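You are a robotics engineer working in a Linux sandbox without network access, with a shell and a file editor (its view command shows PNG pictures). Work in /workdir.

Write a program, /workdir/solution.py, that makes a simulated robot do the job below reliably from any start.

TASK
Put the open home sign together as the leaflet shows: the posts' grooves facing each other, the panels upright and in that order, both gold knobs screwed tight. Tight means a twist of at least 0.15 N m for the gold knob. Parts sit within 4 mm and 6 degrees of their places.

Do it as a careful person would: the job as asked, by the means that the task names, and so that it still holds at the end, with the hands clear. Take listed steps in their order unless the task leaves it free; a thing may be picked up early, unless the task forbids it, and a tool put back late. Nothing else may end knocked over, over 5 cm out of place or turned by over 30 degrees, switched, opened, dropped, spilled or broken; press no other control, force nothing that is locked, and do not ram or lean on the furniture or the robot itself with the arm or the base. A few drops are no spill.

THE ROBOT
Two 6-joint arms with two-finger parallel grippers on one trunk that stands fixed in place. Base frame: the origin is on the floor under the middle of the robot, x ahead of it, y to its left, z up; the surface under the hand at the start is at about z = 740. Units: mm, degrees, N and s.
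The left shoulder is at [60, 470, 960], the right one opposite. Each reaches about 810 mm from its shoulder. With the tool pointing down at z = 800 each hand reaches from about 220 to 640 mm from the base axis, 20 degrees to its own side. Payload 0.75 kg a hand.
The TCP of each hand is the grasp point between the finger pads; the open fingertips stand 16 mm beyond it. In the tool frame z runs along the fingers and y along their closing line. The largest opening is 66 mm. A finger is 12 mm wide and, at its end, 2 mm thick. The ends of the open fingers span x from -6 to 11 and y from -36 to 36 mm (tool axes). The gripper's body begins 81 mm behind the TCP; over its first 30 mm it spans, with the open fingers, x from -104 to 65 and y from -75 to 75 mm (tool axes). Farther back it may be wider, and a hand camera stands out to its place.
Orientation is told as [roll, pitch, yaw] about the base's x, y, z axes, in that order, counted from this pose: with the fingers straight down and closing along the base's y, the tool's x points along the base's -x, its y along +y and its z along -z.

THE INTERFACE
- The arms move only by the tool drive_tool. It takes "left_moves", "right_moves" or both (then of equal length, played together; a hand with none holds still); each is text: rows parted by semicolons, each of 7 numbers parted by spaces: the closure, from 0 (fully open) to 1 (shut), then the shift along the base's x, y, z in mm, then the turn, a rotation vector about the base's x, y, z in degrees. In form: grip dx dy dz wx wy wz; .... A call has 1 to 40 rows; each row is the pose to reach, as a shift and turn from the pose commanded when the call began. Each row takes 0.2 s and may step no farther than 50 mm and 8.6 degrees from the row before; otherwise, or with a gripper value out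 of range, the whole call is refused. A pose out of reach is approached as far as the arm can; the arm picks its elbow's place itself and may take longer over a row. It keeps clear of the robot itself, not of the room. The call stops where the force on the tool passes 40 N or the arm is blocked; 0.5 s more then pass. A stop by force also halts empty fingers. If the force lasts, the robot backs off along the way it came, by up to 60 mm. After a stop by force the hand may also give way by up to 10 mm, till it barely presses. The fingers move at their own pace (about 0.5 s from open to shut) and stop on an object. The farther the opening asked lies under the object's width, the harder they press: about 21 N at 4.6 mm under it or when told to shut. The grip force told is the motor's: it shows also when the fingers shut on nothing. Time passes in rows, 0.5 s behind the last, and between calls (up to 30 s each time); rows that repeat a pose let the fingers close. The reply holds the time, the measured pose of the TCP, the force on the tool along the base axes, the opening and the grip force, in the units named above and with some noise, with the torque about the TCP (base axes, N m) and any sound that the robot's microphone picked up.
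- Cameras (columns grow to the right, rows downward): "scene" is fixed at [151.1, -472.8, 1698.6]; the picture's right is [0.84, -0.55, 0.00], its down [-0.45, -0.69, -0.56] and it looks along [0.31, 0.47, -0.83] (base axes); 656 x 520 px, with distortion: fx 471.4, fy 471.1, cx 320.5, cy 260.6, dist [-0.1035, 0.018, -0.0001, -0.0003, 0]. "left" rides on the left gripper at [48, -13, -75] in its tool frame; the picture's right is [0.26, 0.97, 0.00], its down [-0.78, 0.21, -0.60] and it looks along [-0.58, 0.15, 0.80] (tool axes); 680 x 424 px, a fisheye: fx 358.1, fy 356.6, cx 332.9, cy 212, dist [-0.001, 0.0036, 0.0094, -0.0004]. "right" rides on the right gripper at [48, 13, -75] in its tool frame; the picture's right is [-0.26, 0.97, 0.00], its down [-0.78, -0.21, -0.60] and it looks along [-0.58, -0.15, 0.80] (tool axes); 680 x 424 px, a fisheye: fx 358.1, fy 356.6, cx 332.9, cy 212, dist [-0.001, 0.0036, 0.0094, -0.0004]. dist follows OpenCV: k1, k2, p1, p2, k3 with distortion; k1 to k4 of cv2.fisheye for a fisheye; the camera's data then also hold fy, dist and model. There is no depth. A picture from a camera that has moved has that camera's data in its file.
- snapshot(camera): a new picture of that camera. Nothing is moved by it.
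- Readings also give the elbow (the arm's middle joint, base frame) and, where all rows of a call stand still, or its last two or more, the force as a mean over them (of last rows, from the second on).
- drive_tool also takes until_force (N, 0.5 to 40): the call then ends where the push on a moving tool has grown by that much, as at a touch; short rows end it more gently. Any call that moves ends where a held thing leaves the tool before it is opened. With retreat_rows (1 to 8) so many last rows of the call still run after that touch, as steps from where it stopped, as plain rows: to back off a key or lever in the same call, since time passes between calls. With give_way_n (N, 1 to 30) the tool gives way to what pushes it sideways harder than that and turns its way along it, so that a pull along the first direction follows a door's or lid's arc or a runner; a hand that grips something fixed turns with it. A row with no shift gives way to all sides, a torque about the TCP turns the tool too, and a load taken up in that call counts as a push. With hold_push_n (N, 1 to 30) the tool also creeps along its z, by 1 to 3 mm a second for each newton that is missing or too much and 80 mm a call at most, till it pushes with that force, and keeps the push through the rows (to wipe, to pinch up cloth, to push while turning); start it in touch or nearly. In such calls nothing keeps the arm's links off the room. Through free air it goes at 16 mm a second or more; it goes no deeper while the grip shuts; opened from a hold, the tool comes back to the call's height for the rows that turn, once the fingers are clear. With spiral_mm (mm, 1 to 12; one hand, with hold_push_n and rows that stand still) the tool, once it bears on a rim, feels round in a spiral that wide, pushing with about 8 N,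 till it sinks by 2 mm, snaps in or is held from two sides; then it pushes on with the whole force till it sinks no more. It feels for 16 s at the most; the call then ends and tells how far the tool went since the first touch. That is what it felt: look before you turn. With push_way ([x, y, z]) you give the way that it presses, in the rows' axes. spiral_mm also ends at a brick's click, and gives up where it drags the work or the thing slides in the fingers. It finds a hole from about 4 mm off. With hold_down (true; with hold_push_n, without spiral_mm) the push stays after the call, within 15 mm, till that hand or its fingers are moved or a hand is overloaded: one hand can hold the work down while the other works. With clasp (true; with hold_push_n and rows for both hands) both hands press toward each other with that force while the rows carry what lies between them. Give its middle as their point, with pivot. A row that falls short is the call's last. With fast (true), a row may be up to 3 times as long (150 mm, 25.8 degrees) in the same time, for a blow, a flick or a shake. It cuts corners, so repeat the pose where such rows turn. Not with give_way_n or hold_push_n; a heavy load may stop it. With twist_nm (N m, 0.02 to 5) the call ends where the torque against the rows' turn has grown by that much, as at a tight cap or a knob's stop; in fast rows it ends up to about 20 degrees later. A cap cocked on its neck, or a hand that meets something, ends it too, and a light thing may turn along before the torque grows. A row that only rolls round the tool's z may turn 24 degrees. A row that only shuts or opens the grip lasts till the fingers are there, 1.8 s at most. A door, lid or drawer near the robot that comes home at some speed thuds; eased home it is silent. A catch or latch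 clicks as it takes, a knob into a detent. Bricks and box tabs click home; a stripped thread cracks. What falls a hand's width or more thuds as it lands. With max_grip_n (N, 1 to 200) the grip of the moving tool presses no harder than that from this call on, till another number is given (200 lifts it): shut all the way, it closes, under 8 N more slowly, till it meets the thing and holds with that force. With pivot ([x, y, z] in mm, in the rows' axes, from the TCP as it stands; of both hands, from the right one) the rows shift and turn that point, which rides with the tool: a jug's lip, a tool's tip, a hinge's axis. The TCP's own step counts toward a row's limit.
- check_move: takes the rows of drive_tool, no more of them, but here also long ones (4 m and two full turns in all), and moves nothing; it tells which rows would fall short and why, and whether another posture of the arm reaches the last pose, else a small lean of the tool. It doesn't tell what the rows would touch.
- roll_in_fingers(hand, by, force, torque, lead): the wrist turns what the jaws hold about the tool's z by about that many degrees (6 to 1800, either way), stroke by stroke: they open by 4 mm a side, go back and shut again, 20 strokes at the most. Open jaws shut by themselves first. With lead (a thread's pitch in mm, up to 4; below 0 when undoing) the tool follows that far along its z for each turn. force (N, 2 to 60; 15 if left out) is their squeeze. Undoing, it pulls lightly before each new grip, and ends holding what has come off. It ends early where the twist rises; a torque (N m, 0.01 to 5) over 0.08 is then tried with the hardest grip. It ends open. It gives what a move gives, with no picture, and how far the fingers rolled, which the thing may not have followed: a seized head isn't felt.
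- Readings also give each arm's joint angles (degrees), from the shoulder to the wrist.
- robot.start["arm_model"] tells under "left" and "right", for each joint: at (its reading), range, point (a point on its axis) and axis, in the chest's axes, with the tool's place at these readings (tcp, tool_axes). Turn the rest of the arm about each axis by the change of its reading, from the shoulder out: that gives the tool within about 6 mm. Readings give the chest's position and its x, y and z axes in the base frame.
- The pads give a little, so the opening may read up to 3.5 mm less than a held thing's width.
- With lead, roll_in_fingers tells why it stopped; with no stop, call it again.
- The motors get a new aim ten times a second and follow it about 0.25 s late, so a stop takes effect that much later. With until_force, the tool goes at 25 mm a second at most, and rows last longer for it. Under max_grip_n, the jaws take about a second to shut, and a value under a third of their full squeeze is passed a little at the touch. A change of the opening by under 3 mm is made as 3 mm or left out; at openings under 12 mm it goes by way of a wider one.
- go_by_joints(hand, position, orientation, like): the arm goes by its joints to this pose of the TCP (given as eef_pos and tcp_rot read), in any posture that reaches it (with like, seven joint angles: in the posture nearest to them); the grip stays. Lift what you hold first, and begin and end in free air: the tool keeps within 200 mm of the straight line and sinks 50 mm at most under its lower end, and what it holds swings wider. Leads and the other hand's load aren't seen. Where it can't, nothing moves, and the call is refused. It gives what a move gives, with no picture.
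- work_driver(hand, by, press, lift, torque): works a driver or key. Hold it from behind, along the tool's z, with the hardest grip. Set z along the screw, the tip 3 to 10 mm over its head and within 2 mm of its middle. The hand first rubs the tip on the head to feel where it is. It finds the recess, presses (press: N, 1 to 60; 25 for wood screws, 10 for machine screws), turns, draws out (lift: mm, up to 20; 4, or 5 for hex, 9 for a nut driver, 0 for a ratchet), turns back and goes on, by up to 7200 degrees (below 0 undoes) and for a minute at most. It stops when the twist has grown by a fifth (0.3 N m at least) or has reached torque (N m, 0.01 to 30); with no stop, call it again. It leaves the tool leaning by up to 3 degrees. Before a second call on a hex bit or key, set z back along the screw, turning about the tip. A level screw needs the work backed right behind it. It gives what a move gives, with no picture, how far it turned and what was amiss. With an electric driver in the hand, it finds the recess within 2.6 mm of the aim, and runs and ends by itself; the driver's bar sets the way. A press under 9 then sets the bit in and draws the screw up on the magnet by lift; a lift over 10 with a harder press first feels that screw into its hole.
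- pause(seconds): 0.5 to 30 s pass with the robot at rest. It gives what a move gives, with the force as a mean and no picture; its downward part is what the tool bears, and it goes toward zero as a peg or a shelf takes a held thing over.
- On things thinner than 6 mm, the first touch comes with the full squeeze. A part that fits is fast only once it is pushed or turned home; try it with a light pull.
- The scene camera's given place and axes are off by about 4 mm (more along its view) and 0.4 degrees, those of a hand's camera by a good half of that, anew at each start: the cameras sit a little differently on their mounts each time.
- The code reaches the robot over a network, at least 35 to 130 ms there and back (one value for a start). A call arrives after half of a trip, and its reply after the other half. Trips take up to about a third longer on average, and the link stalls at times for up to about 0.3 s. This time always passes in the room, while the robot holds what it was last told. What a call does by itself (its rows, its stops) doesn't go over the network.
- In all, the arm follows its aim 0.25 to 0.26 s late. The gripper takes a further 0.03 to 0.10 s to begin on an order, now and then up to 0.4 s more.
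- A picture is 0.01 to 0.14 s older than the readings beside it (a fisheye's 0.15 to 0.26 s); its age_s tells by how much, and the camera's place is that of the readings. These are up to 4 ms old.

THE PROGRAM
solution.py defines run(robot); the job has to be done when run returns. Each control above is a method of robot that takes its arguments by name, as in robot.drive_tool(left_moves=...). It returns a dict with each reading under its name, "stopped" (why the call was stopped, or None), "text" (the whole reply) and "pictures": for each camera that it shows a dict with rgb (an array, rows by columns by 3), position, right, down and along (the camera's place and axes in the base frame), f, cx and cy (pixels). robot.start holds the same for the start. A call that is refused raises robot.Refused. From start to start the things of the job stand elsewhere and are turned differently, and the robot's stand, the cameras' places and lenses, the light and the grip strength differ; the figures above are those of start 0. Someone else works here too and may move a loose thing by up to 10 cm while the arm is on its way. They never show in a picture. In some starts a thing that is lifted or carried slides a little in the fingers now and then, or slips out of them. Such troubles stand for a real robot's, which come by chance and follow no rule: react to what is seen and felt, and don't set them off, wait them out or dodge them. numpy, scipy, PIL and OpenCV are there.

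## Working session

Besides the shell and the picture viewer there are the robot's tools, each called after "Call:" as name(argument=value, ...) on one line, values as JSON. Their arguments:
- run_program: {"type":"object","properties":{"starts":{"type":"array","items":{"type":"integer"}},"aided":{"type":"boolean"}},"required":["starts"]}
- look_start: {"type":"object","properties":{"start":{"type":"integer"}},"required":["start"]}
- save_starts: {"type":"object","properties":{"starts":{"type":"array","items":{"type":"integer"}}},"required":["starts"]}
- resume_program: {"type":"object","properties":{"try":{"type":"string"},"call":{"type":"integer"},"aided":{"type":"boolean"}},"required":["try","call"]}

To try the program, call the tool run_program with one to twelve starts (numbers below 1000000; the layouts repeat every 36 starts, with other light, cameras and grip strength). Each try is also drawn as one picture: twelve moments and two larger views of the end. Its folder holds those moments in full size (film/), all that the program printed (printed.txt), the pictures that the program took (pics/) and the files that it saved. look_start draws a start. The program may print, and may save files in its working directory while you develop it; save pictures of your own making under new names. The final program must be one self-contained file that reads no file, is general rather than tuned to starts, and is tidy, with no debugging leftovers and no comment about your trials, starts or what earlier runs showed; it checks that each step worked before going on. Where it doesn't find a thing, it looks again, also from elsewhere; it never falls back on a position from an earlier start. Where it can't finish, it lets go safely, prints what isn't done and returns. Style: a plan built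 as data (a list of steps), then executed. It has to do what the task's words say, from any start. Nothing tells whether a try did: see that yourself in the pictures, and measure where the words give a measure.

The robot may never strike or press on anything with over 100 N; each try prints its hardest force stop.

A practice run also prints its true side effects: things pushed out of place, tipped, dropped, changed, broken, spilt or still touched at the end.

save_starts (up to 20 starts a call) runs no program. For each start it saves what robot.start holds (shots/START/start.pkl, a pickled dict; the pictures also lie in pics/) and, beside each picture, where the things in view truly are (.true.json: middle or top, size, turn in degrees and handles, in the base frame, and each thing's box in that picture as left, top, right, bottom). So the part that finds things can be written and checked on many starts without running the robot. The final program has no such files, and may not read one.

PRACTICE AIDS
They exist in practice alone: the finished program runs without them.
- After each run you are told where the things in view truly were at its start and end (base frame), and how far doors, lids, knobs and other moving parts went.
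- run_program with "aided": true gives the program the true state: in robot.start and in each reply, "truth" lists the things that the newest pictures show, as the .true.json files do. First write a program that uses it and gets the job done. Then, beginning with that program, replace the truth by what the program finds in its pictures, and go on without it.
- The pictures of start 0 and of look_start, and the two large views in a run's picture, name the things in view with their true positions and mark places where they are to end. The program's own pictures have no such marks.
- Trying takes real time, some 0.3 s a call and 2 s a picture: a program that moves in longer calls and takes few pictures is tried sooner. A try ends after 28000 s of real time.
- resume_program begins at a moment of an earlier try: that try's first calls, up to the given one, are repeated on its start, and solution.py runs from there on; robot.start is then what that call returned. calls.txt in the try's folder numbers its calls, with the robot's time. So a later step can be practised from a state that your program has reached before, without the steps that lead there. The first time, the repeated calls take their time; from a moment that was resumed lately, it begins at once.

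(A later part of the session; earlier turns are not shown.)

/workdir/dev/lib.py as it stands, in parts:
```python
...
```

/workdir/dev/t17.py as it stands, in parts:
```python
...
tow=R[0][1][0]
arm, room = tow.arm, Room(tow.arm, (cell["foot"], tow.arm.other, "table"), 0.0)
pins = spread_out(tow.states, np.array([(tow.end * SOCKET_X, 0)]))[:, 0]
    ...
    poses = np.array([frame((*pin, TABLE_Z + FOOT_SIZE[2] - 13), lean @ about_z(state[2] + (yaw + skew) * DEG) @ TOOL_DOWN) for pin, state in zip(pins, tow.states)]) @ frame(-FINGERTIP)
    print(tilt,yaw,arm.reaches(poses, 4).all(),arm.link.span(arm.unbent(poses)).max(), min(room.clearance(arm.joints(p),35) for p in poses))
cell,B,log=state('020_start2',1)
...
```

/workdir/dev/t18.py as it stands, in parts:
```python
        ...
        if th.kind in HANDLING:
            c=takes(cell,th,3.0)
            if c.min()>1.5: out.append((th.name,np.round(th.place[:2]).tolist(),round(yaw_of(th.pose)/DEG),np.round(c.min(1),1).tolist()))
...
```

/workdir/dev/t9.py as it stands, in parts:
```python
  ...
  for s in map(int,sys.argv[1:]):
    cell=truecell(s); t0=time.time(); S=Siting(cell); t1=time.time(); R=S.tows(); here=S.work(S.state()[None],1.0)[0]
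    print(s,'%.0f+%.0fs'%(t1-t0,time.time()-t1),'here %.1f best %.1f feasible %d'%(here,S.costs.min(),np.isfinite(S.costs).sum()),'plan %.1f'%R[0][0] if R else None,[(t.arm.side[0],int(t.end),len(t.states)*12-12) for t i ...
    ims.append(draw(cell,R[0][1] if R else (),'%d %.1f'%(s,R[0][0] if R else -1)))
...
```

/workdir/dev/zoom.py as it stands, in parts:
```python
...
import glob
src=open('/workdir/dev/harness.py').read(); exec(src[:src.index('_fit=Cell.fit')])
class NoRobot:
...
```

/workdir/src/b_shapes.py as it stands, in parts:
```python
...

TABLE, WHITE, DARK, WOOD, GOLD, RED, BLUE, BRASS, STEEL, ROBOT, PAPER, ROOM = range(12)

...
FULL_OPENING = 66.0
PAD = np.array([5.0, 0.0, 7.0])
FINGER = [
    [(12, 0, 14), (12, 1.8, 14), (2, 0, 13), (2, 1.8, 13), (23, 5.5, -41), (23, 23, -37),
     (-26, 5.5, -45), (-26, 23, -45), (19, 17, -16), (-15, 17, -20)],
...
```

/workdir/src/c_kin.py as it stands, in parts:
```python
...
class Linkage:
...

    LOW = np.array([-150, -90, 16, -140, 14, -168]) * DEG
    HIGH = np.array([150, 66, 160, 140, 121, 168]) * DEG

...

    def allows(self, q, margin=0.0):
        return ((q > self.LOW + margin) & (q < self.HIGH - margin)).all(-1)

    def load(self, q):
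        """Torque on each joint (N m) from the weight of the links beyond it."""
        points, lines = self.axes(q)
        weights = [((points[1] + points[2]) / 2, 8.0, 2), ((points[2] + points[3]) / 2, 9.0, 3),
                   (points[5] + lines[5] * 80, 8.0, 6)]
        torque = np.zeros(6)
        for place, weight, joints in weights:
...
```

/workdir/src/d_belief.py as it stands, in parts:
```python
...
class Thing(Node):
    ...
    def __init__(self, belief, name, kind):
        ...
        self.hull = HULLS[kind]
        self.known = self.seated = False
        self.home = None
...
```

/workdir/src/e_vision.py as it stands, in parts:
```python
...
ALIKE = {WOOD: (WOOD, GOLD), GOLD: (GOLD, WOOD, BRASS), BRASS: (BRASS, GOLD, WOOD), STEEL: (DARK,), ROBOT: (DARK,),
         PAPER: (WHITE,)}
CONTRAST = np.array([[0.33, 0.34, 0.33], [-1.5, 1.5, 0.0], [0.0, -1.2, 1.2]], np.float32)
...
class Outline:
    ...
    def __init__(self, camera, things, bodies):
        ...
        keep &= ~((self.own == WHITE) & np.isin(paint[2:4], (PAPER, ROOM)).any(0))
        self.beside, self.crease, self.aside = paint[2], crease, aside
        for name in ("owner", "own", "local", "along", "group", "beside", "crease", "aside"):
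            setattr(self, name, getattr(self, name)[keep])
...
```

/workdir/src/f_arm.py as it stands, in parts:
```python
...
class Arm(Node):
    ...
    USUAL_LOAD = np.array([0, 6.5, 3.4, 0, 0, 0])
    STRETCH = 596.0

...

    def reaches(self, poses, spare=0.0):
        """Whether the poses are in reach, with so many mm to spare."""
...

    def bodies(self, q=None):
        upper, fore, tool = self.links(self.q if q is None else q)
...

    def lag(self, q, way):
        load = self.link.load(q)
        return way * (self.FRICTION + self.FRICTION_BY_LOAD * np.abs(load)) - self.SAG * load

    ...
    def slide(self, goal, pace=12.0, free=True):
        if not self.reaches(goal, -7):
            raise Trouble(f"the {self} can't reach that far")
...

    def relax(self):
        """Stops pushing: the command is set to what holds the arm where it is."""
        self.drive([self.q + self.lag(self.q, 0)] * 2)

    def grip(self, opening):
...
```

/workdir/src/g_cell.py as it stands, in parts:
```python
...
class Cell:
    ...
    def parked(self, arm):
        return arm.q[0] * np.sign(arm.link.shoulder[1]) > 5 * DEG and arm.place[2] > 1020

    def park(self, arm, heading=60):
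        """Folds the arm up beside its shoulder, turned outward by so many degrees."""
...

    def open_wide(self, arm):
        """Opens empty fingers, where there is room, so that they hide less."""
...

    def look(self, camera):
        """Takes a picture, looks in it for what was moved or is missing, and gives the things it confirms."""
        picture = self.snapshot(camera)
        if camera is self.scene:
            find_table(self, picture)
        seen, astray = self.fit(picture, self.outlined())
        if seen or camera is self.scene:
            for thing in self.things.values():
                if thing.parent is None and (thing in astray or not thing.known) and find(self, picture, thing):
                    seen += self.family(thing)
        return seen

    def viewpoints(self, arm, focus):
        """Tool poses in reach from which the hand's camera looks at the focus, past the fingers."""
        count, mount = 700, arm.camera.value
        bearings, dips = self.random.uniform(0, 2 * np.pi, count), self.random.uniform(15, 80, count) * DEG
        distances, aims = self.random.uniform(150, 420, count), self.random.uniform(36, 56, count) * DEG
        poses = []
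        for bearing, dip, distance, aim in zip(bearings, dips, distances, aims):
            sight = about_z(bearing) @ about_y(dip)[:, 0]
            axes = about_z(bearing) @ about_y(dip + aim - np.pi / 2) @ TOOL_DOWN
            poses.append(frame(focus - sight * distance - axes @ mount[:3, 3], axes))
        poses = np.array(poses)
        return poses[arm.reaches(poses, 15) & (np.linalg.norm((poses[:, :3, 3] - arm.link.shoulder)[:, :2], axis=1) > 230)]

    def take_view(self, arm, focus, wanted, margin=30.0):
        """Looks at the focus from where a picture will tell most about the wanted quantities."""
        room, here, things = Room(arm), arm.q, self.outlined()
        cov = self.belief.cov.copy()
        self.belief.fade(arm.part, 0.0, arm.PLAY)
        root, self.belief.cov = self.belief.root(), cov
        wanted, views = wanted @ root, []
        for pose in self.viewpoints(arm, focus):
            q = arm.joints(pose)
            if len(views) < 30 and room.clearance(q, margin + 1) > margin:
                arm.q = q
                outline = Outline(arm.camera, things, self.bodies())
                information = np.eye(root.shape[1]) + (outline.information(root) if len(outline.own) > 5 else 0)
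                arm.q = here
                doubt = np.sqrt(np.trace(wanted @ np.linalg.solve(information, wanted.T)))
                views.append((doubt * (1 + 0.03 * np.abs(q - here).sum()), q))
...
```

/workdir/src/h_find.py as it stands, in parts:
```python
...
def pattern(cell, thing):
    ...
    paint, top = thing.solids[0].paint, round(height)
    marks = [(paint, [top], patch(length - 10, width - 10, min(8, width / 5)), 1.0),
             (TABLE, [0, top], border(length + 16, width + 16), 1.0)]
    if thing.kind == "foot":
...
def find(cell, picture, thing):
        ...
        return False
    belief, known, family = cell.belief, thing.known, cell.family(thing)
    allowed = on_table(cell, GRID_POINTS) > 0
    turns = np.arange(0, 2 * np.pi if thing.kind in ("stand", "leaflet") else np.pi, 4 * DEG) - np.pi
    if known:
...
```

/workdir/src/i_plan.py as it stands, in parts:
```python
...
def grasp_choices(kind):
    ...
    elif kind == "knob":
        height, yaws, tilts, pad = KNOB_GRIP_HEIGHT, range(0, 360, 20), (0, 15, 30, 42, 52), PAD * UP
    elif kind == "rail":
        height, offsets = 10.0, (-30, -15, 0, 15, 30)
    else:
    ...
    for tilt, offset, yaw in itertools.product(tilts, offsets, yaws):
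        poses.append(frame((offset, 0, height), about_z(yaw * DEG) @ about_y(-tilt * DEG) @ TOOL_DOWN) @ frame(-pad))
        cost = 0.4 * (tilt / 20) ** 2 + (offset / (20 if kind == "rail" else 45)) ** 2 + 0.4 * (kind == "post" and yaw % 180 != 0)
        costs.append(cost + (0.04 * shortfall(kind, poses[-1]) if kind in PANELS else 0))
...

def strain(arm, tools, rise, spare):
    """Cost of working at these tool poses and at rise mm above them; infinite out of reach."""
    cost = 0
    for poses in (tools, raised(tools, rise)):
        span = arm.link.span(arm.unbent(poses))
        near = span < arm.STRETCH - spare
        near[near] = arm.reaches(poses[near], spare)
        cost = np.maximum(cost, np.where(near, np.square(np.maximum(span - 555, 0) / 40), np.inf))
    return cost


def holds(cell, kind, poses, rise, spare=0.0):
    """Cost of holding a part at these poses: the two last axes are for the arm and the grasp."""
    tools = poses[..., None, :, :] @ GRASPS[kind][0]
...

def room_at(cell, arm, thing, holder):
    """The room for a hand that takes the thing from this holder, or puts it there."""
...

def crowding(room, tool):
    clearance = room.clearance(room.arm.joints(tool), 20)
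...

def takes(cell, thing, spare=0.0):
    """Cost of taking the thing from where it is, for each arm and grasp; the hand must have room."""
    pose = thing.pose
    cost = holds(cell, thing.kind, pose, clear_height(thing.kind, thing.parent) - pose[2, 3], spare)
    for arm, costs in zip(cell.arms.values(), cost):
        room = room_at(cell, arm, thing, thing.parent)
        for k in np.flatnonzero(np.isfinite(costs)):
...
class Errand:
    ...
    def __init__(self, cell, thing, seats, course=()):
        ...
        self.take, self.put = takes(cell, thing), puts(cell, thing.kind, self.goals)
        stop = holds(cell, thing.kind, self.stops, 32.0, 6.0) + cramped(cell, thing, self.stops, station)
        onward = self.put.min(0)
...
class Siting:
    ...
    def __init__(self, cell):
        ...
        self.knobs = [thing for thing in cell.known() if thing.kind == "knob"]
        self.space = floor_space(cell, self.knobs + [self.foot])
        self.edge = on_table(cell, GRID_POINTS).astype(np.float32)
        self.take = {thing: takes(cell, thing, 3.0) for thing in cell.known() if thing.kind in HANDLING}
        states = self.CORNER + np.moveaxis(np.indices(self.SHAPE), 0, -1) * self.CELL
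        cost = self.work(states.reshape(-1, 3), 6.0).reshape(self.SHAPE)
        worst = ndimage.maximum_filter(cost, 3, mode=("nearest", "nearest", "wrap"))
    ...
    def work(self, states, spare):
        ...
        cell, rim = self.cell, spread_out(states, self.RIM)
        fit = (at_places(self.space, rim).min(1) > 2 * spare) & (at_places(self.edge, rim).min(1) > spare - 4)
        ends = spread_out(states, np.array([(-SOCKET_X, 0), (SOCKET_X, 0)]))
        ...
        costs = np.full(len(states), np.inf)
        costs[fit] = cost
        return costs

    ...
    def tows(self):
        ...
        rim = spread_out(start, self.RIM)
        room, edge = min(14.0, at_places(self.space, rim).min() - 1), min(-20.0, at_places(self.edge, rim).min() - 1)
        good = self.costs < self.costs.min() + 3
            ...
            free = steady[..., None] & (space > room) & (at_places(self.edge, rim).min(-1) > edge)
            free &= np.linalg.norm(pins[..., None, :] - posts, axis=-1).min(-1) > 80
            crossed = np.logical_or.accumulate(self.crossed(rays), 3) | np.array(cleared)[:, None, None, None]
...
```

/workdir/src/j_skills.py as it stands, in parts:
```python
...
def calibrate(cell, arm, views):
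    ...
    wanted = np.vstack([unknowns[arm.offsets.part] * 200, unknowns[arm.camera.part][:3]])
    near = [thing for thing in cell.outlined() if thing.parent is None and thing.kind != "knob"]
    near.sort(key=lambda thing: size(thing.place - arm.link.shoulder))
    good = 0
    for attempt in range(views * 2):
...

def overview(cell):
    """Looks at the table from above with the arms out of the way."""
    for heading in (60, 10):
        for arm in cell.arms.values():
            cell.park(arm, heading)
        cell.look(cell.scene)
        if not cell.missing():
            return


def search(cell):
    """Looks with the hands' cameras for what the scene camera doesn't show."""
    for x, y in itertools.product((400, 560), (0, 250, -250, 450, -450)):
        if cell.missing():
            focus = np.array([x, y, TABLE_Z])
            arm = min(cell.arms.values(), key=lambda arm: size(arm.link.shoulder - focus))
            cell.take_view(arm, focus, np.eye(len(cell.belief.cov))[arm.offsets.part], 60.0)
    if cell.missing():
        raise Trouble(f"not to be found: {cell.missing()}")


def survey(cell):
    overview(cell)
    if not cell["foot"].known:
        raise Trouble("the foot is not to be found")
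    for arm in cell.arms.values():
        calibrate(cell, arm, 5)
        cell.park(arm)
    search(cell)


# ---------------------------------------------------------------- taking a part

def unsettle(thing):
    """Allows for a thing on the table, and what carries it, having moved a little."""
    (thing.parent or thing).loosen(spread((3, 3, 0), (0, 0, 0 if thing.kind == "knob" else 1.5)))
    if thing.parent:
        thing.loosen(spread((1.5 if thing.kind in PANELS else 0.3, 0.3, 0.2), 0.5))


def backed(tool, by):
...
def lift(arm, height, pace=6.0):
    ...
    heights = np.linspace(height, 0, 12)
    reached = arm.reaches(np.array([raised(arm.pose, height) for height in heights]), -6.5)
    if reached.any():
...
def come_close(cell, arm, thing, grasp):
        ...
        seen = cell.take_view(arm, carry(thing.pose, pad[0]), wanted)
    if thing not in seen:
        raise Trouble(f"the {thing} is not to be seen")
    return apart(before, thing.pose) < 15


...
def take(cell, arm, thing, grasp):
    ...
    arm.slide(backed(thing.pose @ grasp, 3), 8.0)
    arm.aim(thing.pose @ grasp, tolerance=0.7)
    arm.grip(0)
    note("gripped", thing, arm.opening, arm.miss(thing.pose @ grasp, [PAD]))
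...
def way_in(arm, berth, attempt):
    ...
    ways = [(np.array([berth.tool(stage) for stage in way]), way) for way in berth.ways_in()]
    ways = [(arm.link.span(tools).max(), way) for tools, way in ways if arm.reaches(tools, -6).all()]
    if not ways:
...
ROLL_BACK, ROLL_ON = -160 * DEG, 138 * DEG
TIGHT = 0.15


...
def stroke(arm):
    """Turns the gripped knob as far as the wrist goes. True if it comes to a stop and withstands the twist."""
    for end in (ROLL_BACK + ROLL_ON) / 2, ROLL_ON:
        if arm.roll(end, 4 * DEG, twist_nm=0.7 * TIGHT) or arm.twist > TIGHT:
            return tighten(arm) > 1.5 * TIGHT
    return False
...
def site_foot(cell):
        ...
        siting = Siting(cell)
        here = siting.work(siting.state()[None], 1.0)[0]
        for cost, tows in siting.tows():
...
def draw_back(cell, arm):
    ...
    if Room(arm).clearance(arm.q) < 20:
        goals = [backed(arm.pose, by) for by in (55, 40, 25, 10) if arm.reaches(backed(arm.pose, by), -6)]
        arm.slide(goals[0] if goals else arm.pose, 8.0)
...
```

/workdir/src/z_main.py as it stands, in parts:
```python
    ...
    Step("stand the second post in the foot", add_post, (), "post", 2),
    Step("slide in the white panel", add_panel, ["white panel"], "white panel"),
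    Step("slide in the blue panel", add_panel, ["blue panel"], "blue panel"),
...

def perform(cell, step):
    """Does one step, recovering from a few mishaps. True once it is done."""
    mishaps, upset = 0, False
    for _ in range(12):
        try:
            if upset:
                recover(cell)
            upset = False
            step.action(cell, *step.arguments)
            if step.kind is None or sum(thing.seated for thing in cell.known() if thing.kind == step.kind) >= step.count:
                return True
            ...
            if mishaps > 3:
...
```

```bash
cd /workdir && cat dev/ed.py && cat > /tmp/e1.py <<'E'
import sys; sys.path.insert(0,'/workdir/dev')
from ed import *
# ---- reach
sub('c_kin','''    LOW = np.array([-150, -90, 16, -140, 14, -168]) * DEG
    HIGH = np.array([150, 66, 160, 140, 121, 168]) * DEG''','''    LOW = np.array([-100, -90, 14, -140, 8, -168]) * DEG
    HIGH = np.array([100, 69, 160, 140, 121, 168]) * DEG''')
sub('c_kin','''    def allows(self, q, margin=0.0):
        return ((q > self.LOW + margin) & (q < self.HIGH - margin)).all(-1)

    def load(self, q):
        """Torque on each joint (N m) from the weight of the links beyond it."""
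        points, lines = self.axes(q)
        weights = [((points[1] + points[2]) / 2, 8.0, 2), ((points[2] + points[3]) / 2, 9.0, 3),
                   (points[5] + lines[5] * 80, 8.0, 6)]
''','''    def margin(self, q):
        """The angle by which the joints keep off their limits."""
        return np.minimum(q - self.LOW, self.HIGH - q).min(-1)

    def load(self, q, push=0.0):
        """Torque on each joint (N m) from the weight of the links beyond it, less what the tool presses down with."""
        points, lines = self.axes(q)
        weights = [((points[1] + points[2]) / 2, 8.0, 2), ((points[2] + points[3]) / 2, 9.0, 3),
                   (points[5] + lines[5] * 80, 8.0, 6), (points[5] + lines[5] * self.hand, -push, 6)]
''')
sub('f_arm','STRETCH = 596.0','STRETCH, SLACK = 599.0, -4.5')
between('f_arm','    def reaches(self','    def bodies(','''    def spare(self, poses):
        """How far inside the arm's reach the poses lie, in mm; a degree of a joint counts as four."""
        poses = self.unbent(poses)
        return np.minimum(self.STRETCH - self.link.span(poses),
                          self.link.margin(self.link.joints(poses) - self.offsets.value) * 4 / DEG)

    def reaches(self, poses, spare=0.0):
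        return self.spare(poses) > spare

''')
sub('f_arm','if not self.reaches(goal, -7):','if not self.reaches(goal, self.SLACK - 0.5):')
sub('f_arm','''    def lag(self, q, way):
        load = self.link.load(q)
''','''    def lag(self, q, way, push=0.0):
        load = self.link.load(q, push)
''')
sub('f_arm','''    def relax(self):
        """Stops pushing: the command is set to what holds the arm where it is."""
        self.drive([self.q + self.lag(self.q, 0)] * 2)
''','''    def relax(self, push=0.0):
        """Sets the command to what holds the arm where it is, pressing down with so many N and no more."""
        self.drive([self.q + self.lag(self.q, 0, push)] * 2)
''')
sub('j_skills','for height in heights]), -6.5)','for height in heights]), arm.SLACK)')
sub('j_skills','arm.reaches(tools, -6).all()','arm.reaches(tools, arm.SLACK).all()')
sub('j_skills','arm.reaches(backed(arm.pose, by), -6)','arm.reaches(backed(arm.pose, by), arm.SLACK)')
sub('j_skills','arm.reaches(poses, 4).all()','arm.reaches(poses, 7).all()')
sub('g_cell','arm.reaches(poses, 15)','arm.reaches(poses, 20)')
between('i_plan','def strain(','def holds(','''def strain(arm, tools, rise, spare):
    """Cost of working at these tool poses and at rise mm above them; infinite out of reach."""
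    cost = 0
    for poses in (tools, raised(tools, rise)):
        span = arm.link.span(arm.unbent(poses))
        left = arm.STRETCH - span
        left[left > spare] = arm.spare(poses[left > spare])
        effort = np.square(np.maximum(span - 555, 0) / 40) + np.square(np.maximum(14 - left, 0) / 9)
        cost = np.maximum(cost, np.where(left > spare, effort, np.inf))
    return cost


''')
between('i_plan','def room_at(','def crowding(','''def room_at(cell, arm, thing, holder, gone=()):
    """The room for a hand that takes the thing from this holder, or puts it there."""
    near = cell.family(holder) if holder is cell["foot"] and thing.kind != "post" else [holder]
    return Room(arm, (thing, *near, *gone, arm.other, "table"), HANDLING[thing.kind].opening, loaded=False)


''')
sub('i_plan','''def takes(cell, thing, spare=0.0):
    """Cost of taking the thing from where it is, for each arm and grasp; the hand must have room."""
    pose = thing.pose
    cost = holds(cell, thing.kind, pose, clear_height(thing.kind, thing.parent) - pose[2, 3], spare)
    for arm, costs in zip(cell.arms.values(), cost):
        room = room_at(cell, arm, thing, thing.parent)''','''def takes(cell, thing, gone=()):
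    """Cost of taking the thing from where it is, for each arm and grasp, once some others are gone."""
    pose = thing.pose
    cost = holds(cell, thing.kind, pose, clear_height(thing.kind, thing.parent) - pose[2, 3], -3.0)
    for arm, costs in zip(cell.arms.values(), cost):
        room = room_at(cell, arm, thing, thing.parent, gone)''')
sub('i_plan','self.stops, 32.0, 6.0)','self.stops, 32.0, 9.0)')
sub('i_plan','''        self.space = floor_space(cell, self.knobs + [self.foot])
''','''        self.space = floor_space(cell, [self.foot] + [knob for knob in self.knobs if takes(cell, knob).min() < np.inf])
''')
sub('i_plan','''        self.take = {thing: takes(cell, thing, 3.0) for thing in cell.known() if thing.kind in HANDLING}
''','''        gone = [self.foot, *cell.family(cell["block"])[1:], *cell.family(cell["stand"])[1:]]
        self.take = {thing: takes(cell, thing, () if thing.parent else gone) for thing in cell.known() if thing.kind in HANDLING}
''')
sub('i_plan','self.work(states.reshape(-1, 3), 6.0)','self.work(states.reshape(-1, 3), 8.0)')
sub('i_plan','.min(1) > 2 * spare) & (at_places(self.edge, rim).min(1) > spare - 4)','.min(1) > 2 * spare - 4) & (at_places(self.edge, rim).min(1) > spare - 6)')
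sub('j_skills','siting.state()[None], 1.0)','siting.state()[None], 3.0)')
sub('j_skills','Room(tow.arm, (cell["foot"], tow.arm.other, "table"), 0.0)','Room(tow.arm, (cell["foot"], *loose(cell, "knob"), tow.arm.other, "table"), 0.0)')
# ---- grasps
sub('b_shapes','PAD = np.array([5.0, 0.0, 7.0])\n','PAD = np.array([5.0, 0.0, 7.0])\nFINGER_ENDS = np.array([(-1.0, 0.0, 15.5), (11.0, 0.0, 16.0)])\n')
sub('i_plan','(0, 15, 30, 42, 52), PAD * UP','(0, 15, 30, 40, 46, 52), PAD * UP')
sub('i_plan','10.0, (-30, -15, 0, 15, 30)','10.0, (-50, -30, -15, 0, 15, 30, 50)')
sub('i_plan','''        poses.append(frame((offset, 0, height), about_z(yaw * DEG) @ about_y(-tilt * DEG) @ TOOL_DOWN) @ frame(-pad))
''','''        pose = frame((offset, 0, height), about_z(yaw * DEG) @ about_y(-tilt * DEG) @ TOOL_DOWN) @ frame(-(PAD if tilt else pad))
        poses.append(raised(pose, max(0, 1.5 - carry(pose, FINGER_ENDS)[:, 2].min())))
''')
sub('j_skills','''    arm.aim(thing.pose @ grasp, tolerance=0.7)
    arm.grip(0)''','''    arm.aim(backed(thing.pose @ grasp, 3), tolerance=0.7)
    arm.slide(thing.pose @ grasp, 4.0)
    arm.grip(0)''')
sub('j_skills','''    for end in (ROLL_BACK + ROLL_ON) / 2, ROLL_ON:''','''    arm.relax(BEARING_DOWN)
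    for end in (ROLL_BACK + ROLL_ON) / 2, ROLL_ON:''')
sub('j_skills','''    """Turns the gripped knob as far as the wrist goes. True if it comes to a stop and withstands the twist."""''','''    """Turns the gripped knob as far as the wrist goes. True if it comes to a stop and withstands the twist.

    The hand bears down meanwhile, or the thread would draw the post out of its socket.
    """''')
sub('j_skills','TIGHT = 0.15\n','TIGHT, BEARING_DOWN = 0.15, 14.0\n')
# ---- glare
sub('b_shapes','STEEL, ROBOT, PAPER, ROOM = range(12)','STEEL, ROBOT, PAPER, ROOM, DARK_TOP, WOOD_TOP = range(14)')
sub('e_vision','''         PAPER: (WHITE,)}''','''         PAPER: (WHITE,), DARK_TOP: (DARK, WHITE), WOOD_TOP: (WOOD, GOLD, BRASS, WHITE)}
# A top face may glare, which makes it look white.
GLARING = {DARK: DARK_TOP, WOOD: WOOD_TOP}''')
sub('e_vision','''        self.beside, self.crease, self.aside = paint[2], crease, aside
        for name in ("owner", "own", "local", "along", "group", "beside", "crease", "aside"):''','''        for plain, glaring in GLARING.items():
            self.own[(self.own == plain) & (normal[1, :, 2] > 0.9) & (paint[2] == TABLE)] = glaring
        self.crease, self.aside = crease, aside
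        for name in ("owner", "own", "local", "along", "group", "crease", "aside"):''')
sub('h_find','''    marks = [(paint, [top], patch(length - 10, width - 10, min(8, width / 5)), 1.0),
             (TABLE, [0, top], border(length + 16, width + 16), 1.0)]''','''    face = patch(length - 10, width - 10, min(8, width / 5))
    marks = [(paint, [top], face, 0.6), (GLARING.get(paint, paint), [top], face, 0.4),
             (TABLE, [0, top], border(length + 16, width + 16), 1.0)]''')
# ---- finding
sub('h_find','''    allowed = on_table(cell, GRID_POINTS) > 0
''','''    allowed = (on_table(cell, GRID_POINTS) > -60) & (floor_space(cell, family) > 8 * (thing.kind == "knob"))
''')
sub('h_find','''    belief, known, family = cell.belief, thing.known, cell.family(thing)
''','''    belief, known, family = cell.belief, thing.known, cell.family(thing)
''')
sub('h_find','''(floor_space(cell, family) > 8 * (thing.kind == "knob"))''','''(floor_space(cell, family) > (8 if thing.kind == "knob" else -1))''')
sub('d_belief','self.known = self.seated = False','self.known = self.checked = self.seated = False')
between('g_cell','    def look(self','    def take_view(','''    def look(self, camera):
        """Takes a picture, looks in it for what was moved or is missing, and gives the things it confirms."""
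        picture = self.snapshot(camera)
        if camera is self.scene:
            find_table(self, picture)
        seen, astray = self.fit(picture, self.outlined())
        if seen or camera is self.scene:
            for thing in self.things.values():
                if thing.known and thing.kind == "knob" and self.inside_another(thing):
                    self.forget(thing)
                if thing.parent is None and (thing in astray or not thing.known) and find(self, picture, thing):
                    seen += self.family(thing)
        for thing in seen:
            thing.checked = thing.known and (thing.checked or camera is not self.scene)
        return seen

    def inside_another(self, thing):
        return thing.parent is None and any(other.hull.distance(carry(inverse(other.pose), thing.place + 6 * UP)) < 3
                                            for other in self.outlined() if other is not thing and other.parent is None)

    def forget(self, thing):
        note("FORGET", thing)
        for member in self.family(thing):
            member.known = member.checked = False

    def viewpoints(self, arm, focus, farthest=420):
        """Tool poses in reach from which the hand's camera looks at the focus, past the fingers."""
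        count, mount = 700, arm.camera.value
        bearings, dips = self.random.uniform(0, 2 * np.pi, count), self.random.uniform(15, 80, count) * DEG
        distances, aims = self.random.uniform(150, farthest, count), self.random.uniform(36, 56, count) * DEG
        poses = []
        for bearing, dip, distance, aim in zip(bearings, dips, distances, aims):
            sight = about_z(bearing) @ about_y(dip)[:, 0]
            axes = about_z(bearing) @ about_y(dip + aim - np.pi / 2) @ TOOL_DOWN
            poses.append(frame(focus - sight * distance - axes @ mount[:3, 3], axes))
        poses = np.array(poses)
        poses = poses[arm.reaches(poses, 20) & (np.linalg.norm((poses[:, :3, 3] - arm.link.shoulder)[:, :2], axis=1) > 230)]
        return poses if len(poses) > 8 or farthest > 700 else self.viewpoints(arm, focus, farthest + 100)

''')
between('g_cell','    def park(self','    def open_wide(','''    def folded(self, arm, heading=60, radius=220, height=90):
        """The tool's pose by the shoulder, turned outward by so many degrees."""
        outward = about_z(heading * DEG * np.sign(arm.link.shoulder[1]))
        return frame(arm.link.shoulder + outward @ (radius, 0, height), outward @ TOOL_DOWN)

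    def park(self, arm, pose=None):
        goal = arm.joints(self.folded(arm) if pose is None else pose)
        if np.abs(goal - arm.q).max() > 10 * DEG:
            room = Room(arm)
            way = room.route(goal) or room.route(goal, 5.0)
            if way is None:
                raise Trouble(f"no clear way back for the {arm}")
            arm.follow(way)

''')
sub('g_cell','return arm.q[0] * np.sign(arm.link.shoulder[1]) > 5 * DEG and arm.place[2] > 1020','return np.abs(arm.joints(self.folded(arm)) - arm.q).max() < 10 * DEG')
between('j_skills','def overview(','# ---------------------------------------------------------------- taking a part','''def overview(cell):
    """Looks at the table with the scene camera; the arms fold so that they hide least of what it hasn't seen yet."""
    eye = cell.scene.place
    rays = unit(np.array(list(itertools.product(range(260, 700, 40), range(-520, 521, 40), [TABLE_Z + 20]))) - eye)
    unseen = np.ones(len(rays), bool)
    for _ in range(3):
        covered = np.zeros(len(rays), bool)
        for arm in cell.arms.values():
            poses = [cell.folded(arm, *posture) for posture in itertools.product(range(-30, 91, 15), (150, 260, 380), (90, 190))]
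            poses = [pose for pose in poses if abs(pose[1, 3]) < 670 and arm.reaches(pose, 15)]
            hidden = np.array([np.isfinite(cast(eye, rays, arm.bodies(arm.joints(pose)))[0]) for pose in poses])
            best = np.argmin(hidden @ (unseen + 0.2) + [0.01 * pose[0, 3] for pose in poses])
            cell.park(arm, poses[best])
            covered |= hidden[best]
        cell.look(cell.scene)
        unseen &= covered
        if not cell.missing():
            return


def look_at(cell, focus):
    arm = min(cell.arms.values(), key=lambda arm: size(arm.link.shoulder - focus))
    cell.park(arm.other)
    wanted = np.eye(len(cell.belief.cov))[arm.offsets.part]
    for thing in cell.outlined():
        if size(thing.place - focus) < 1:
            wanted = thing.slopes(arm, thing.hull.points)
    return cell.take_view(arm, focus, wanted, 50.0)


def search(cell):
    """Looks with the hands' cameras for what is missing, and at what only the scene camera has shown."""
    places = [np.array([x, y, TABLE_Z]) for x in (400, 580) for y in (0, 250, -250, 450, -450)]
    for _ in range(16):
        unchecked = [thing for thing in cell.outlined() if thing.parent is None and not thing.checked]
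        if unchecked:
            if not any(unchecked[0] in look_at(cell, unchecked[0].place) for _ in range(3)):
                cell.forget(unchecked[0])
        elif cell.missing() and places:
            look_at(cell, places.pop(0))
    missing = [thing for thing in cell.missing() if thing.kind != "leaflet"]
    if missing:
        raise Trouble(f"not to be found: {missing}")


def survey(cell):
    overview(cell)
    if not cell.outlined():
        raise Trouble("the scene camera shows none of the parts")
    for arm in cell.arms.values():
        cell.park(arm.other)
        calibrate(cell, arm, 5)
    search(cell)


''')
sub('j_skills','''    near = [thing for thing in cell.outlined() if thing.parent is None and thing.kind != "knob"]
    near.sort(key=lambda thing: size(thing.place - arm.link.shoulder))
''','''    near = [thing for thing in cell.outlined() if thing.parent is None]
    near.sort(key=lambda thing: (thing.kind == "knob", size(thing.place - arm.link.shoulder)))
''')
sub('j_skills','''    if thing not in seen:
        raise Trouble(f"the {thing} is not to be seen")''','''    if thing not in seen:
        if thing.parent is None and thing.kind in HANDLING:
            cell.forget(thing)
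        raise Trouble(f"the {thing} is not to be seen")''')
sub('z_main','''    Step("slide in the white panel"''','''    Step("lay ready what the posts were in the way of", lay_ready),
    Step("slide in the white panel"''')
between('z_main','def perform(',None,'''def perform(cell, step):
    """Does one step, recovering from a few mishaps. True once it is done."""
    mishaps, upset = 0, False
    for _ in range(14):
        try:
            if upset or (cell.table and any(thing.kind in HANDLING for thing in cell.missing())):
                recover(cell)
            upset = False
            step.action(cell, *step.arguments)
            if step.kind is None or sum(thing.seated for thing in cell.known() if thing.kind == step.kind) >= step.count:
                return True
        except (Trouble, cell.robot.Refused, np.linalg.LinAlgError) as trouble:
            note("TROUBLE", trouble)
            mishaps, upset = mishaps + 1, True
            if mishaps > 4:
                break
    return False
''')
E
python /tmp/e1.py
```

```text
def sub(p,a,b):
    p='/workdir/'+p; s=open(p).read(); assert s.count(a)==1,(p,a,s.count(a)); open(p,'w').write(s.replace(a,b))
def between(p,a,b,new):
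    p='/workdir/'+p; s=open(p).read(); i=s.index(a); j=s.index(b,i+1) if b else len(s); open(p,'w').write(s[:i]+new+s[j:])Traceback (most recent call last):
  File "/tmp/e1.py", line 4, in <module>
    sub('c_kin','''    LOW = np.array([-150, -90, 16, -140, 14, -168]) * DEG
    ~~~^^^^^^^^^^^^^^^^^^^^^^^^^^^^^^^^^^^^^^^^^^^^^^^^^^^^^^^^^^^^^^^^^^^^^
        HIGH = np.array([150, 66, 160, 140, 121, 168]) * DEG''','''    LOW = np.array([-100, -90, 14, -140, 8, -168]) * DEG
        ^^^^^^^^^^^^^^^^^^^^^^^^^^^^^^^^^^^^^^^^^^^^^^^^^^^^^^^^^^^^^^^^^^^^^^^^^^^^^^^^^^^^^^^^^^^^^^^^^^^^^^^^^^^^^^^^^^^
        HIGH = np.array([100, 69, 160, 140, 121, 168]) * DEG''')
        ^^^^^^^^^^^^^^^^^^^^^^^^^^^^^^^^^^^^^^^^^^^^^^^^^^^^^^^^
  File "/workdir/dev/ed.py", line 2, in sub
    p='/workdir/'+p; s=open(p).read(); assert s.count(a)==1,(p,a,s.count(a)); open(p,'w').write(s.replace(a,b))
                       ~~~~^^^
FileNotFoundError: [Errno 2] No such file or directory: '/workdir/c_kin'
```

```bash
cd /workdir && cat > dev/ed.py <<'E'
def path(p): return '/workdir/'+(p if '/' in p else 'src/'+p+'.py')
def sub(p,a,b):
    p=path(p); s=open(p).read(); assert s.count(a)==1,(p,a,s.count(a)); open(p,'w').write(s.replace(a,b))
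def between(p,a,b,new):
    p=path(p); s=open(p).read(); i=s.index(a); j=s.index(b,i+1) if b else len(s); open(p,'w').write(s[:i]+new+s[j:])
E
rm -rf src_bak; cp -r src src_bak; python /tmp/e1.py && grep -n "takes(cell, [a-z\[\]]*, \|allows\|\.beside\|park(.*, [0-9h]" src/*.py; cd dev; sed -i 's/takes(cell,th,3.0)/takes(cell,th)/; s/>1.5:/>2.5:/' t18.py; python t18.py | grep -v "\[\] \[\]"; sed -i 's/None\],1.0)/None],3.0)/' t9.py; (python t9.py 0 2 4 6 8 10 17 19 25 34 > /tmp/a.txt &  python t9.py 12 13 14 15 16 18 21 22 23 24 > /tmp/b.txt; wait); cat /tmp/a.txt /tmp/b.txt
```

```text
4 [] [('first knob', [648.0, -44.0], -31, [inf, 3.9])] [(564, 430)]
20 ['stand', 'white panel', 'blue panel', 'red panel'] [] [(581, 478)]
25 [] [('blue panel', [579.0, -184.0], -64, [inf, 2.8])] [(604, 281)]
0 1+1s here inf best 4.1 feasible 152 plan 13.8 [('l', 1, 96), ('r', -1, 96), ('l', 1, 120), ('r', -1, 96)]
2 3+1s here inf best 7.3 feasible 617 plan 14.5 [('r', -1, 84), ('r', 1, 96), ('l', -1, 36)]
4 1+1s here inf best 7.8 feasible 235 plan 10.4 [('l', -1, 72), ('r', 1, 60)]
6 2+1s here inf best 3.6 feasible 515 plan 7.0 [('l', 1, 60), ('r', -1, 132)]
8 3+1s here inf best 3.1 feasible 725 plan 11.7 [('l', 1, 60), ('l', -1, 180), ('r', -1, 60)]
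10 2+1s here inf best 3.2 feasible 635 plan 11.4 [('l', -1, 192), ('l', 1, 204), ('l', -1, 36)]
17 1+1s here inf best 6.8 feasible 188 plan 13.2 [('r', 1, 180), ('r', -1, 84), ('l', -1, 96)]
19 0+0s here inf best inf feasible 0 None 
25 0+0s here inf best inf feasible 0 None 
34 2+1s here inf best 9.7 feasible 450 plan 12.9 [('r', 1, 60), ('r', -1, 168)]
12 3+1s here inf best 6.9 feasible 1120 plan 9.2 [('r', 1, 72)]
13 4+1s here 9.0 best 4.6 feasible 1292 plan 9.6 [('l', -1, 108), ('r', 1, 84)]
14 2+1s here inf best 4.9 feasible 488 plan 12.8 [('l', -1, 84), ('r', 1, 168), ('l', -1, 120)]
15 4+1s here 5.5 best 3.6 feasible 1068 plan 5.9 [('r', 1, 48)]
16 4+1s here inf best 3.7 feasible 1205 plan 7.7 [('l', 1, 60), ('r', -1, 108)]
18 3+1s here inf best 4.3 feasible 566 plan 13.8 [('r', -1, 204), ('r', 1, 216)]
21 3+1s here inf best 6.5 feasible 709 plan 9.8 [('l', -1, 120), ('l', -1, 60)]
22 4+1s here inf best 2.5 feasible 1351 plan 6.4 [('l', 1, 204)]
23 2+1s here inf best 2.6 feasible 405 plan 11.2 [('l', 1, 48), ('l', -1, 204)]
24 2+1s here 13.2 best 9.8 feasible 667 plan 11.5 [('r', -1, 132)]
```

```bash
cd /workdir/dev; cat > t21.py <<'E'
from t9 import *
ims=[]
for s in (19,25):
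    cell=truecell(s); print(np.round(cell.table.points[::2,:2]).tolist())
    ims.append(draw(cell,(),str(s)))
    ims.append(cv2.resize(load(s)['pictures']['scene']['rgb'],None,fx=.7,fy=.7))
    for x0 in (240,280,310):
        cell.table=box((x0,950),(-700,700),(340,739.9),TABLE,False)
        S=Siting(cell); R=S.tows(); print(s,x0,S.costs.min(),np.isfinite(S.costs).sum(),R[0][0] if R else None,{t.name:float(np.round(v.min(),1)) for t,v in S.take.items()})
save('s',tile(ims,4))
E
python t21.py
```

```text
[[372.0, 716.0], [356.0, 700.0], [360.0, -332.0], [384.0, -352.0], [872.0, -572.0], [1016.0, -428.0], [1016.0, 708.0], [1004.0, 720.0], [976.0, 724.0], [600.0, 724.0]]
19 240 5.115865389428446 477 15.143672373824165 {'rail': 0.0, 'first knob': 0.0, 'second knob': 0.0, 'first post': 0.0, 'second post': 0.1, 'white panel': 0.2, 'blue panel': 0.0, 'red panel': 0.4}
19 280 6.2876044726956195 178 16.799604433356524 {'rail': 0.0, 'first knob': 0.0, 'second knob': 0.0, 'first post': 0.0, 'second post': 0.1, 'white panel': 0.2, 'blue panel': 0.0, 'red panel': 0.4}
19 310 7.774555922330979 38 18.578338373764772 {'rail': 0.0, 'first knob': 0.0, 'second knob': 0.0, 'first post': 0.0, 'second post': 0.1, 'white panel': 0.2, 'blue panel': 0.0, 'red panel': 0.4}
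[[1004.0, 616.0], [512.0, 616.0], [500.0, 604.0], [360.0, 140.0], [360.0, -376.0], [672.0, -688.0], [988.0, -544.0], [1016.0, -524.0], [1016.0, 604.0]]
25 240 10.196128359329492 532 19.96054308536616 {'rail': 0.2, 'first knob': 0.2, 'second knob': 0.0, 'first post': 0.0, 'second post': 0.6, 'white panel': 0.2, 'blue panel': 2.8, 'red panel': 0.4}
25 280 11.255355281719469 219 25.154427545256357 {'rail': 0.2, 'first knob': 0.2, 'second knob': 0.0, 'first post': 0.0, 'second post': 0.6, 'white panel': 0.2, 'blue panel': 2.8, 'red panel': 0.4}
25 310 13.195823208234644 52 None {'rail': 0.2, 'first knob': 0.2, 'second knob': 0.0, 'first post': 0.0, 'second post': 0.6, 'white panel': 0.2, 'blue panel': 2.8, 'red panel': 0.4}
```

View /workdir/view/s.png

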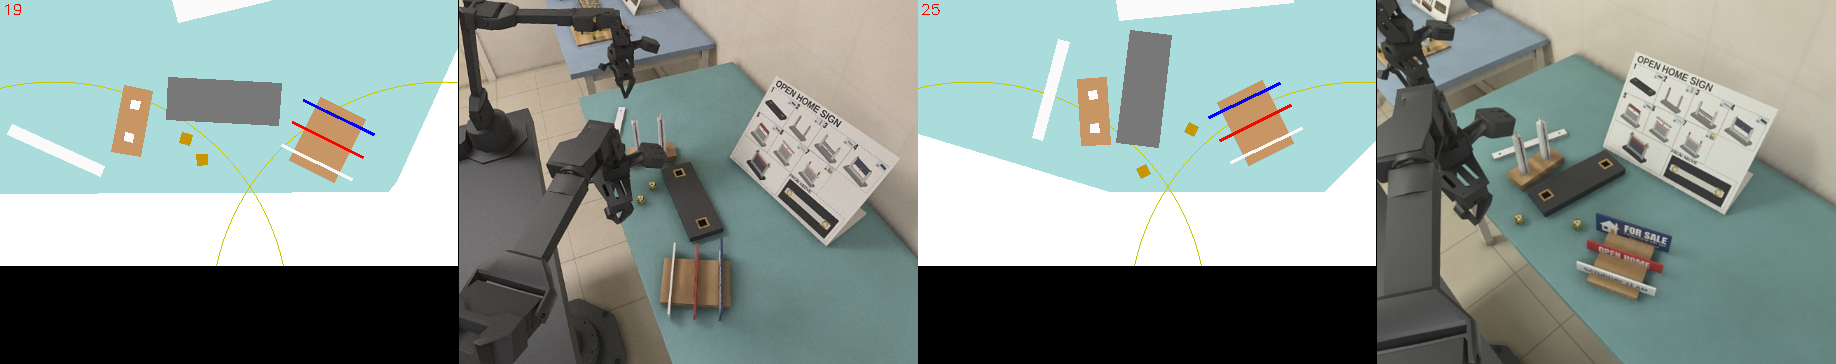

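```bash
cd /workdir && cat > /tmp/e2.py <<'E'
import sys; sys.path.insert(0,'/workdir/dev')
from ed import *
sub('i_plan','''        fit = (at_places(self.space, rim).min(1) > 2 * spare - 4) & (at_places(self.edge, rim).min(1) > spare - 6)
''','''        overhang = np.maximum(-at_places(self.edge, rim).min(1), 0)
        fit = (at_places(self.space, rim).min(1) > 2 * spare - 4) & (overhang < 32 - spare) & (at_places(self.edge, states[:, :2]) > 36 - 8 + spare / 2)
'''.replace('36 - 8','26'))
sub('i_plan','costs[fit] = cost\n','costs[fit] = cost + 0.1 * overhang[fit]\n')
sub('i_plan','min(-20.0, at_places(self.edge, rim).min() - 1)','min(-40.0, at_places(self.edge, rim).min() - 1)')
sub('i_plan','''            free &= np.linalg.norm(pins''','''            free &= (at_places(self.edge, rays[..., :2]) > 28) & (at_places(self.edge, pins) > 20)
            free &= np.linalg.norm(pins''')
sub('dev/t9.py','''    kn=[''','''    P=cell.table.points; x0=min(x for x in range(200,500,2) if on_table(cell,np.array([[x,60.]]))[0]>0 or on_table(cell,np.array([[x,-60.]]))[0]>0); cell.x0=x0
    cell.table=box((x0,1000),(-700,700),(340,739.9),TABLE,False)
    kn=[''')
sub('dev/t9.py',"print(s,'%.0f+","print(s,'edge',cell.x0,'%.0f+")
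sub('dev/t9.py',"len(t.states)*12-12) for t in R[0][1]] if R else '',","len(t.states)*12-12) for t in R[0][1]] if R else '',next((k for k,(c,t) in enumerate(R) if tow_poses(cell,t[0]._replace(states=t[0].states[:16])) is not None),None),")
E
python /tmp/e2.py; cd dev;  (python t9.py $(seq 0 17) > /tmp/a.txt &  python t9.py 18 19 $(seq 21 35) > /tmp/b.txt; wait); cat /tmp/a.txt /tmp/b.txt | tr -d "'" | cut -c1-150
```

```text
0 edge 264 1+1s here inf best 2.7 feasible 274 plan 13.6 [(l, 1, 96), (r, -1, 108), (l, 1, 120), (r, -1, 72)] 0
1 edge 222 3+1s here inf best 3.4 feasible 701 plan 9.8 [(l, 1, 144), (l, -1, 108)] 0
2 edge 262 4+1s here inf best 6.7 feasible 956 plan 13.6 [(r, -1, 84), (r, 1, 96), (l, -1, 24)] 0
3 edge 320 2+1s here inf best 4.1 feasible 407 plan 13.2 [(l, -1, 72), (r, -1, 264), (r, 1, 180), (l, 1, 72)] 0
4 edge 306 2+1s here inf best 6.4 feasible 502 plan 9.3 [(l, -1, 96), (r, 1, 84)] 0
5 edge 302 2+1s here inf best 3.8 feasible 417 plan 11.2 [(l, -1, 108), (r, 1, 192)] 0
6 edge 262 3+1s here inf best 3.3 feasible 755 plan 7.0 [(l, 1, 60), (r, -1, 132)] 0
7 edge 200 4+1s here inf best 6.9 feasible 941 plan 9.9 [(r, 1, 48), (l, -1, 132)] 0
8 edge 254 5+1s here inf best 2.7 feasible 1186 plan 11.4 [(l, 1, 120), (l, -1, 252)] 0
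9 edge 250 3+1s here inf best 4.2 feasible 672 plan 10.6 [(l, -1, 84), (r, 1, 168)] 0
10 edge 246 4+1s here inf best 3.2 feasible 955 plan 11.4 [(l, -1, 180), (l, 1, 216), (l, -1, 36)] 0
11 edge 260 2+1s here inf best 4.1 feasible 512 plan 8.6 [(r, 1, 132), (l, -1, 180)] 0
12 edge 206 5+1s here inf best 6.5 feasible 1543 plan 9.2 [(r, 1, 72)] 0
13 edge 210 6+1s here 9.0 best 4.3 feasible 1825 plan 9.4 [(l, -1, 144), (r, 1, 84)] 0
14 edge 270 3+1s here inf best 4.5 feasible 854 plan 12.1 [(l, 1, 84), (l, -1, 84), (r, 1, 120), (l, -1, 144)] 0
15 edge 214 6+1s here 5.5 best 3.6 feasible 1444 plan 5.7 [(r, 1, 60)] 0
16 edge 214 6+1s here inf best 3.7 feasible 1651 plan 7.4 [(l, 1, 144), (r, -1, 24)] 0
17 edge 310 1+1s here inf best 5.6 feasible 334 plan 12.5 [(r, 1, 156), (r, -1, 132), (l, -1, 48), (r, 1, 24)] 0
18 edge 262 4+1s here inf best 4.3 feasible 919 plan 13.6 [(r, -1, 144), (r, 1, 144)] 0
19 edge 360 0+0s here inf best 13.5 feasible 3 plan 25.6 [(l, -1, 168), (l, -1, 48), (l, 1, 120), (l, -1, 24)] 0
21 edge 264 4+1s here inf best 6.5 feasible 1094 plan 9.8 [(l, -1, 120), (l, -1, 60)] 0
22 edge 214 7+1s here inf best 2.5 feasible 1875 plan 6.4 [(l, 1, 204)] 0
23 edge 258 3+1s here inf best 2.0 feasible 725 plan 10.0 [(l, 1, 48), (l, -1, 204)] 0
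24 edge 258 3+1s here 13.2 best 9.4 feasible 1105 plan 11.5 [(r, -1, 132)] 0
25 edge 362 0+0s here inf best 16.5 feasible 10 None  None
26 edge 250 2+1s here inf best 5.1 feasible 514 plan 8.3 [(l, -1, 60), (r, 1, 72)] 0
27 edge 260 1+1s here inf best 4.9 feasible 383 plan 12.2 [(r, 1, 108), (r, -1, 204), (r, 1, 60)] 0
28 edge 246 2+1s here inf best 4.5 feasible 431 plan 11.7 [(l, 1, 204), (l, -1, 204), (l, 1, 36)] 0
29 edge 260 4+1s here inf best 4.2 feasible 996 plan 11.9 [(l, 1, 156), (l, -1, 204)] 0
30 edge 214 8+1s here inf best 2.6 feasible 1946 plan 9.4 [(r, -1, 96)] 0
31 edge 206 1+1s here inf best 6.2 feasible 221 plan 11.3 [(l, 1, 24), (l, -1, 24), (l, 1, 48)] 0
32 edge 202 4+1s here inf best 5.3 feasible 1217 plan 9.7 [(r, -1, 36), (l, 1, 132)] 0
33 edge 262 4+1s here 9.3 best 6.5 feasible 1043 plan 8.1 [(l, 1, 108)] 0
34 edge 262 3+1s here inf best 8.4 feasible 676 plan 11.5 [(r, 1, 60), (r, -1, 156)] 0
35 edge 206 5+1s here inf best 5.0 feasible 938 plan 7.5 [(l, 1, 96)] 0
```

```bash
cd /workdir/dev; cat > t22.py <<'E'
from t9 import *
np.set_printoptions(precision=1,suppress=True,linewidth=200)
for s in (19,25):
    cell=truecell(s); S=Siting(cell); spare=8.
    idx=np.argwhere(np.isfinite(S.costs)); print(s,[((S.CORNER+i*S.CELL)/(1,1,DEG)).round().tolist() for i in idx[:10]])
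    for x,yaw in ((396,90),(412,90),(412,75),(412,105)):
        states=np.array([(x,y,yaw*DEG) for y in range(-40,161,20)],float); feet=poses_of(states); rim=spread_out(states,S.RIM)
        print(x,yaw,'y',states[:,1]); print('  space',at_places(S.space,rim).min(1))
        posts={t:k for t,k in S.take.items() if t.kind=='post'}
        print('  posts',np.min([o[0] for o in post_orders(cell,posts,(-1,1),feet,spare)],0))
        for n in PANELS: print('  ',n,np.min([least(S.take[cell[n]]+puts(cell,n,feet@seat(n,0,q),spare)) for q in (0,2)],0))
        for e in (-1,1): print('  knob',least(puts(cell,'knob',feet@seat('knob',e),spare)))
        if yaw==90 and x==412: print('  rail',least(np.minimum(*[puts(cell,'rail',feet@seat('rail',0,k),spare) for k in (0,2)])))
        if yaw==90 and x==412: break
E
python t22.py
```

```text
19 [[400.0, 64.0, 90.0], [416.0, 64.0, 82.0], [432.0, 64.0, 75.0]]
396 90 y [-40. -20.   0.  20.  40.  60.  80. 100. 120. 140. 160.]
  space [ 0.   0.   0.   0.   5.7 20.2 30.5 27.   8.9  1.5  0. ]
  posts [4.9 2.  1.5 1.1 0.9 0.5 0.5 0.2 0.2 0.1 0.1]
   white panel [0.5 0.5 0.6 0.9 1.6 3.7 4.4 4.8 5.4 7.  8. ]
   blue panel [0.1 0.3 0.5 0.6 0.9 1.5 1.9 2.5 3.7 4.3 inf]
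   red panel [0.5 0.6 0.7 0.9 1.  1.4 1.6 1.9 2.5 3.2 inf]
  knob [0.  0.  0.  0.  0.  0.3 inf inf inf 0.4 0.1]
  knob [0.1 0.  0.  0.  0.  0.  0.  0.  0.  0.  0. ]
412 90 y [-40. -20.   0.  20.  40.  60.  80. 100. 120. 140. 160.]
  space [ 0.   0.   0.   0.   0.   6.3 21.9 24.6  5.   0.   0. ]
  posts [5.  2.6 1.9 1.3 1.  0.7 0.5 0.4 0.2 0.2 0.1]
   white panel [0.5 0.5 0.8 1.4 1.9 4.  4.7 5.1 6.  7.4 inf]
   blue panel [0.2 0.5 0.5 0.8 1.2 1.8 2.2 2.9 4.1 inf inf]
   red panel [0.5 0.7 0.8 1.  1.3 1.5 1.8 2.3 2.9 3.5 inf]
  knob [0.  0.  0.  0.  0.2 0.8 inf inf inf 0.8 0.2]
  knob [0.2 0.  0.  0.  0.  0.  0.  0.  0.  0.  0. ]
  rail [0.1 0.2 0.2 0.2 0.1 0.1 0.  0.  0.  0.  0. ]
25 [[400.0, 0.0, 90.0], [400.0, 16.0, 90.0], [400.0, 32.0, 90.0], [400.0, 48.0, 90.0], [400.0, 64.0, 90.0], [416.0, 0.0, 82.0], [416.0, 16.0, 97.0], [416.0, 32.0, 97.0], [416.0, 48.0, 97.0], [432.0, 16.0, 105.0]]
396 90 y [-40. -20.   0.  20.  40.  60.  80. 100. 120. 140. 160.]
  space [ 2.   7.  18.5 26.  26.  26.  26.  26.  26.  26.  26. ]
  posts [5.8 6.  5.5 5.1 5.  4.5 1.9 1.6 1.3 1.1 1. ]
   white panel [0.5 0.5 0.6 0.9 1.6 3.7 4.4 4.8 5.4 7.  8. ]
   blue panel [2.9 3.1 3.4 3.7 4.2 5.3 6.2 inf inf inf inf]
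   red panel [0.5 0.6 0.7 0.9 1.  1.4 1.6 1.9 2.5 3.2 inf]
  knob [0.  0.  0.  0.  0.  0.3 inf inf inf 0.3 0. ]
  knob [0. 0. 0. 0. 0. 0. 0. 0. 0. 0. 0.]
412 90 y [-40. -20.   0.  20.  40.  60.  80. 100. 120. 140. 160.]
  space [ 0.5  1.9 11.3 10.  10.  10.  10.  10.  10.  10.  10. ]
  posts [6.  6.2 5.8 5.3 5.1 4.8 2.4 1.8 1.5 1.2 1. ]
   white panel [0.5 0.5 0.8 1.4 1.9 4.  4.7 5.1 6.  7.4 inf]
   blue panel [3.  3.3 3.6 4.1 5.  5.8 8.3 inf inf inf inf]
   red panel [0.5 0.7 0.8 1.  1.3 1.5 1.8 2.3 2.9 3.5 inf]
  knob [0.  0.  0.  0.  0.2 0.8 inf inf inf 0.8 0.2]
  knob [0.2 0.  0.  0.  0.  0.  0.  0.  0.  0.  0. ]
  rail [0.1 0.2 0.2 0.2 0.1 0.1 0.  0.  0.  0.  0. ]
```

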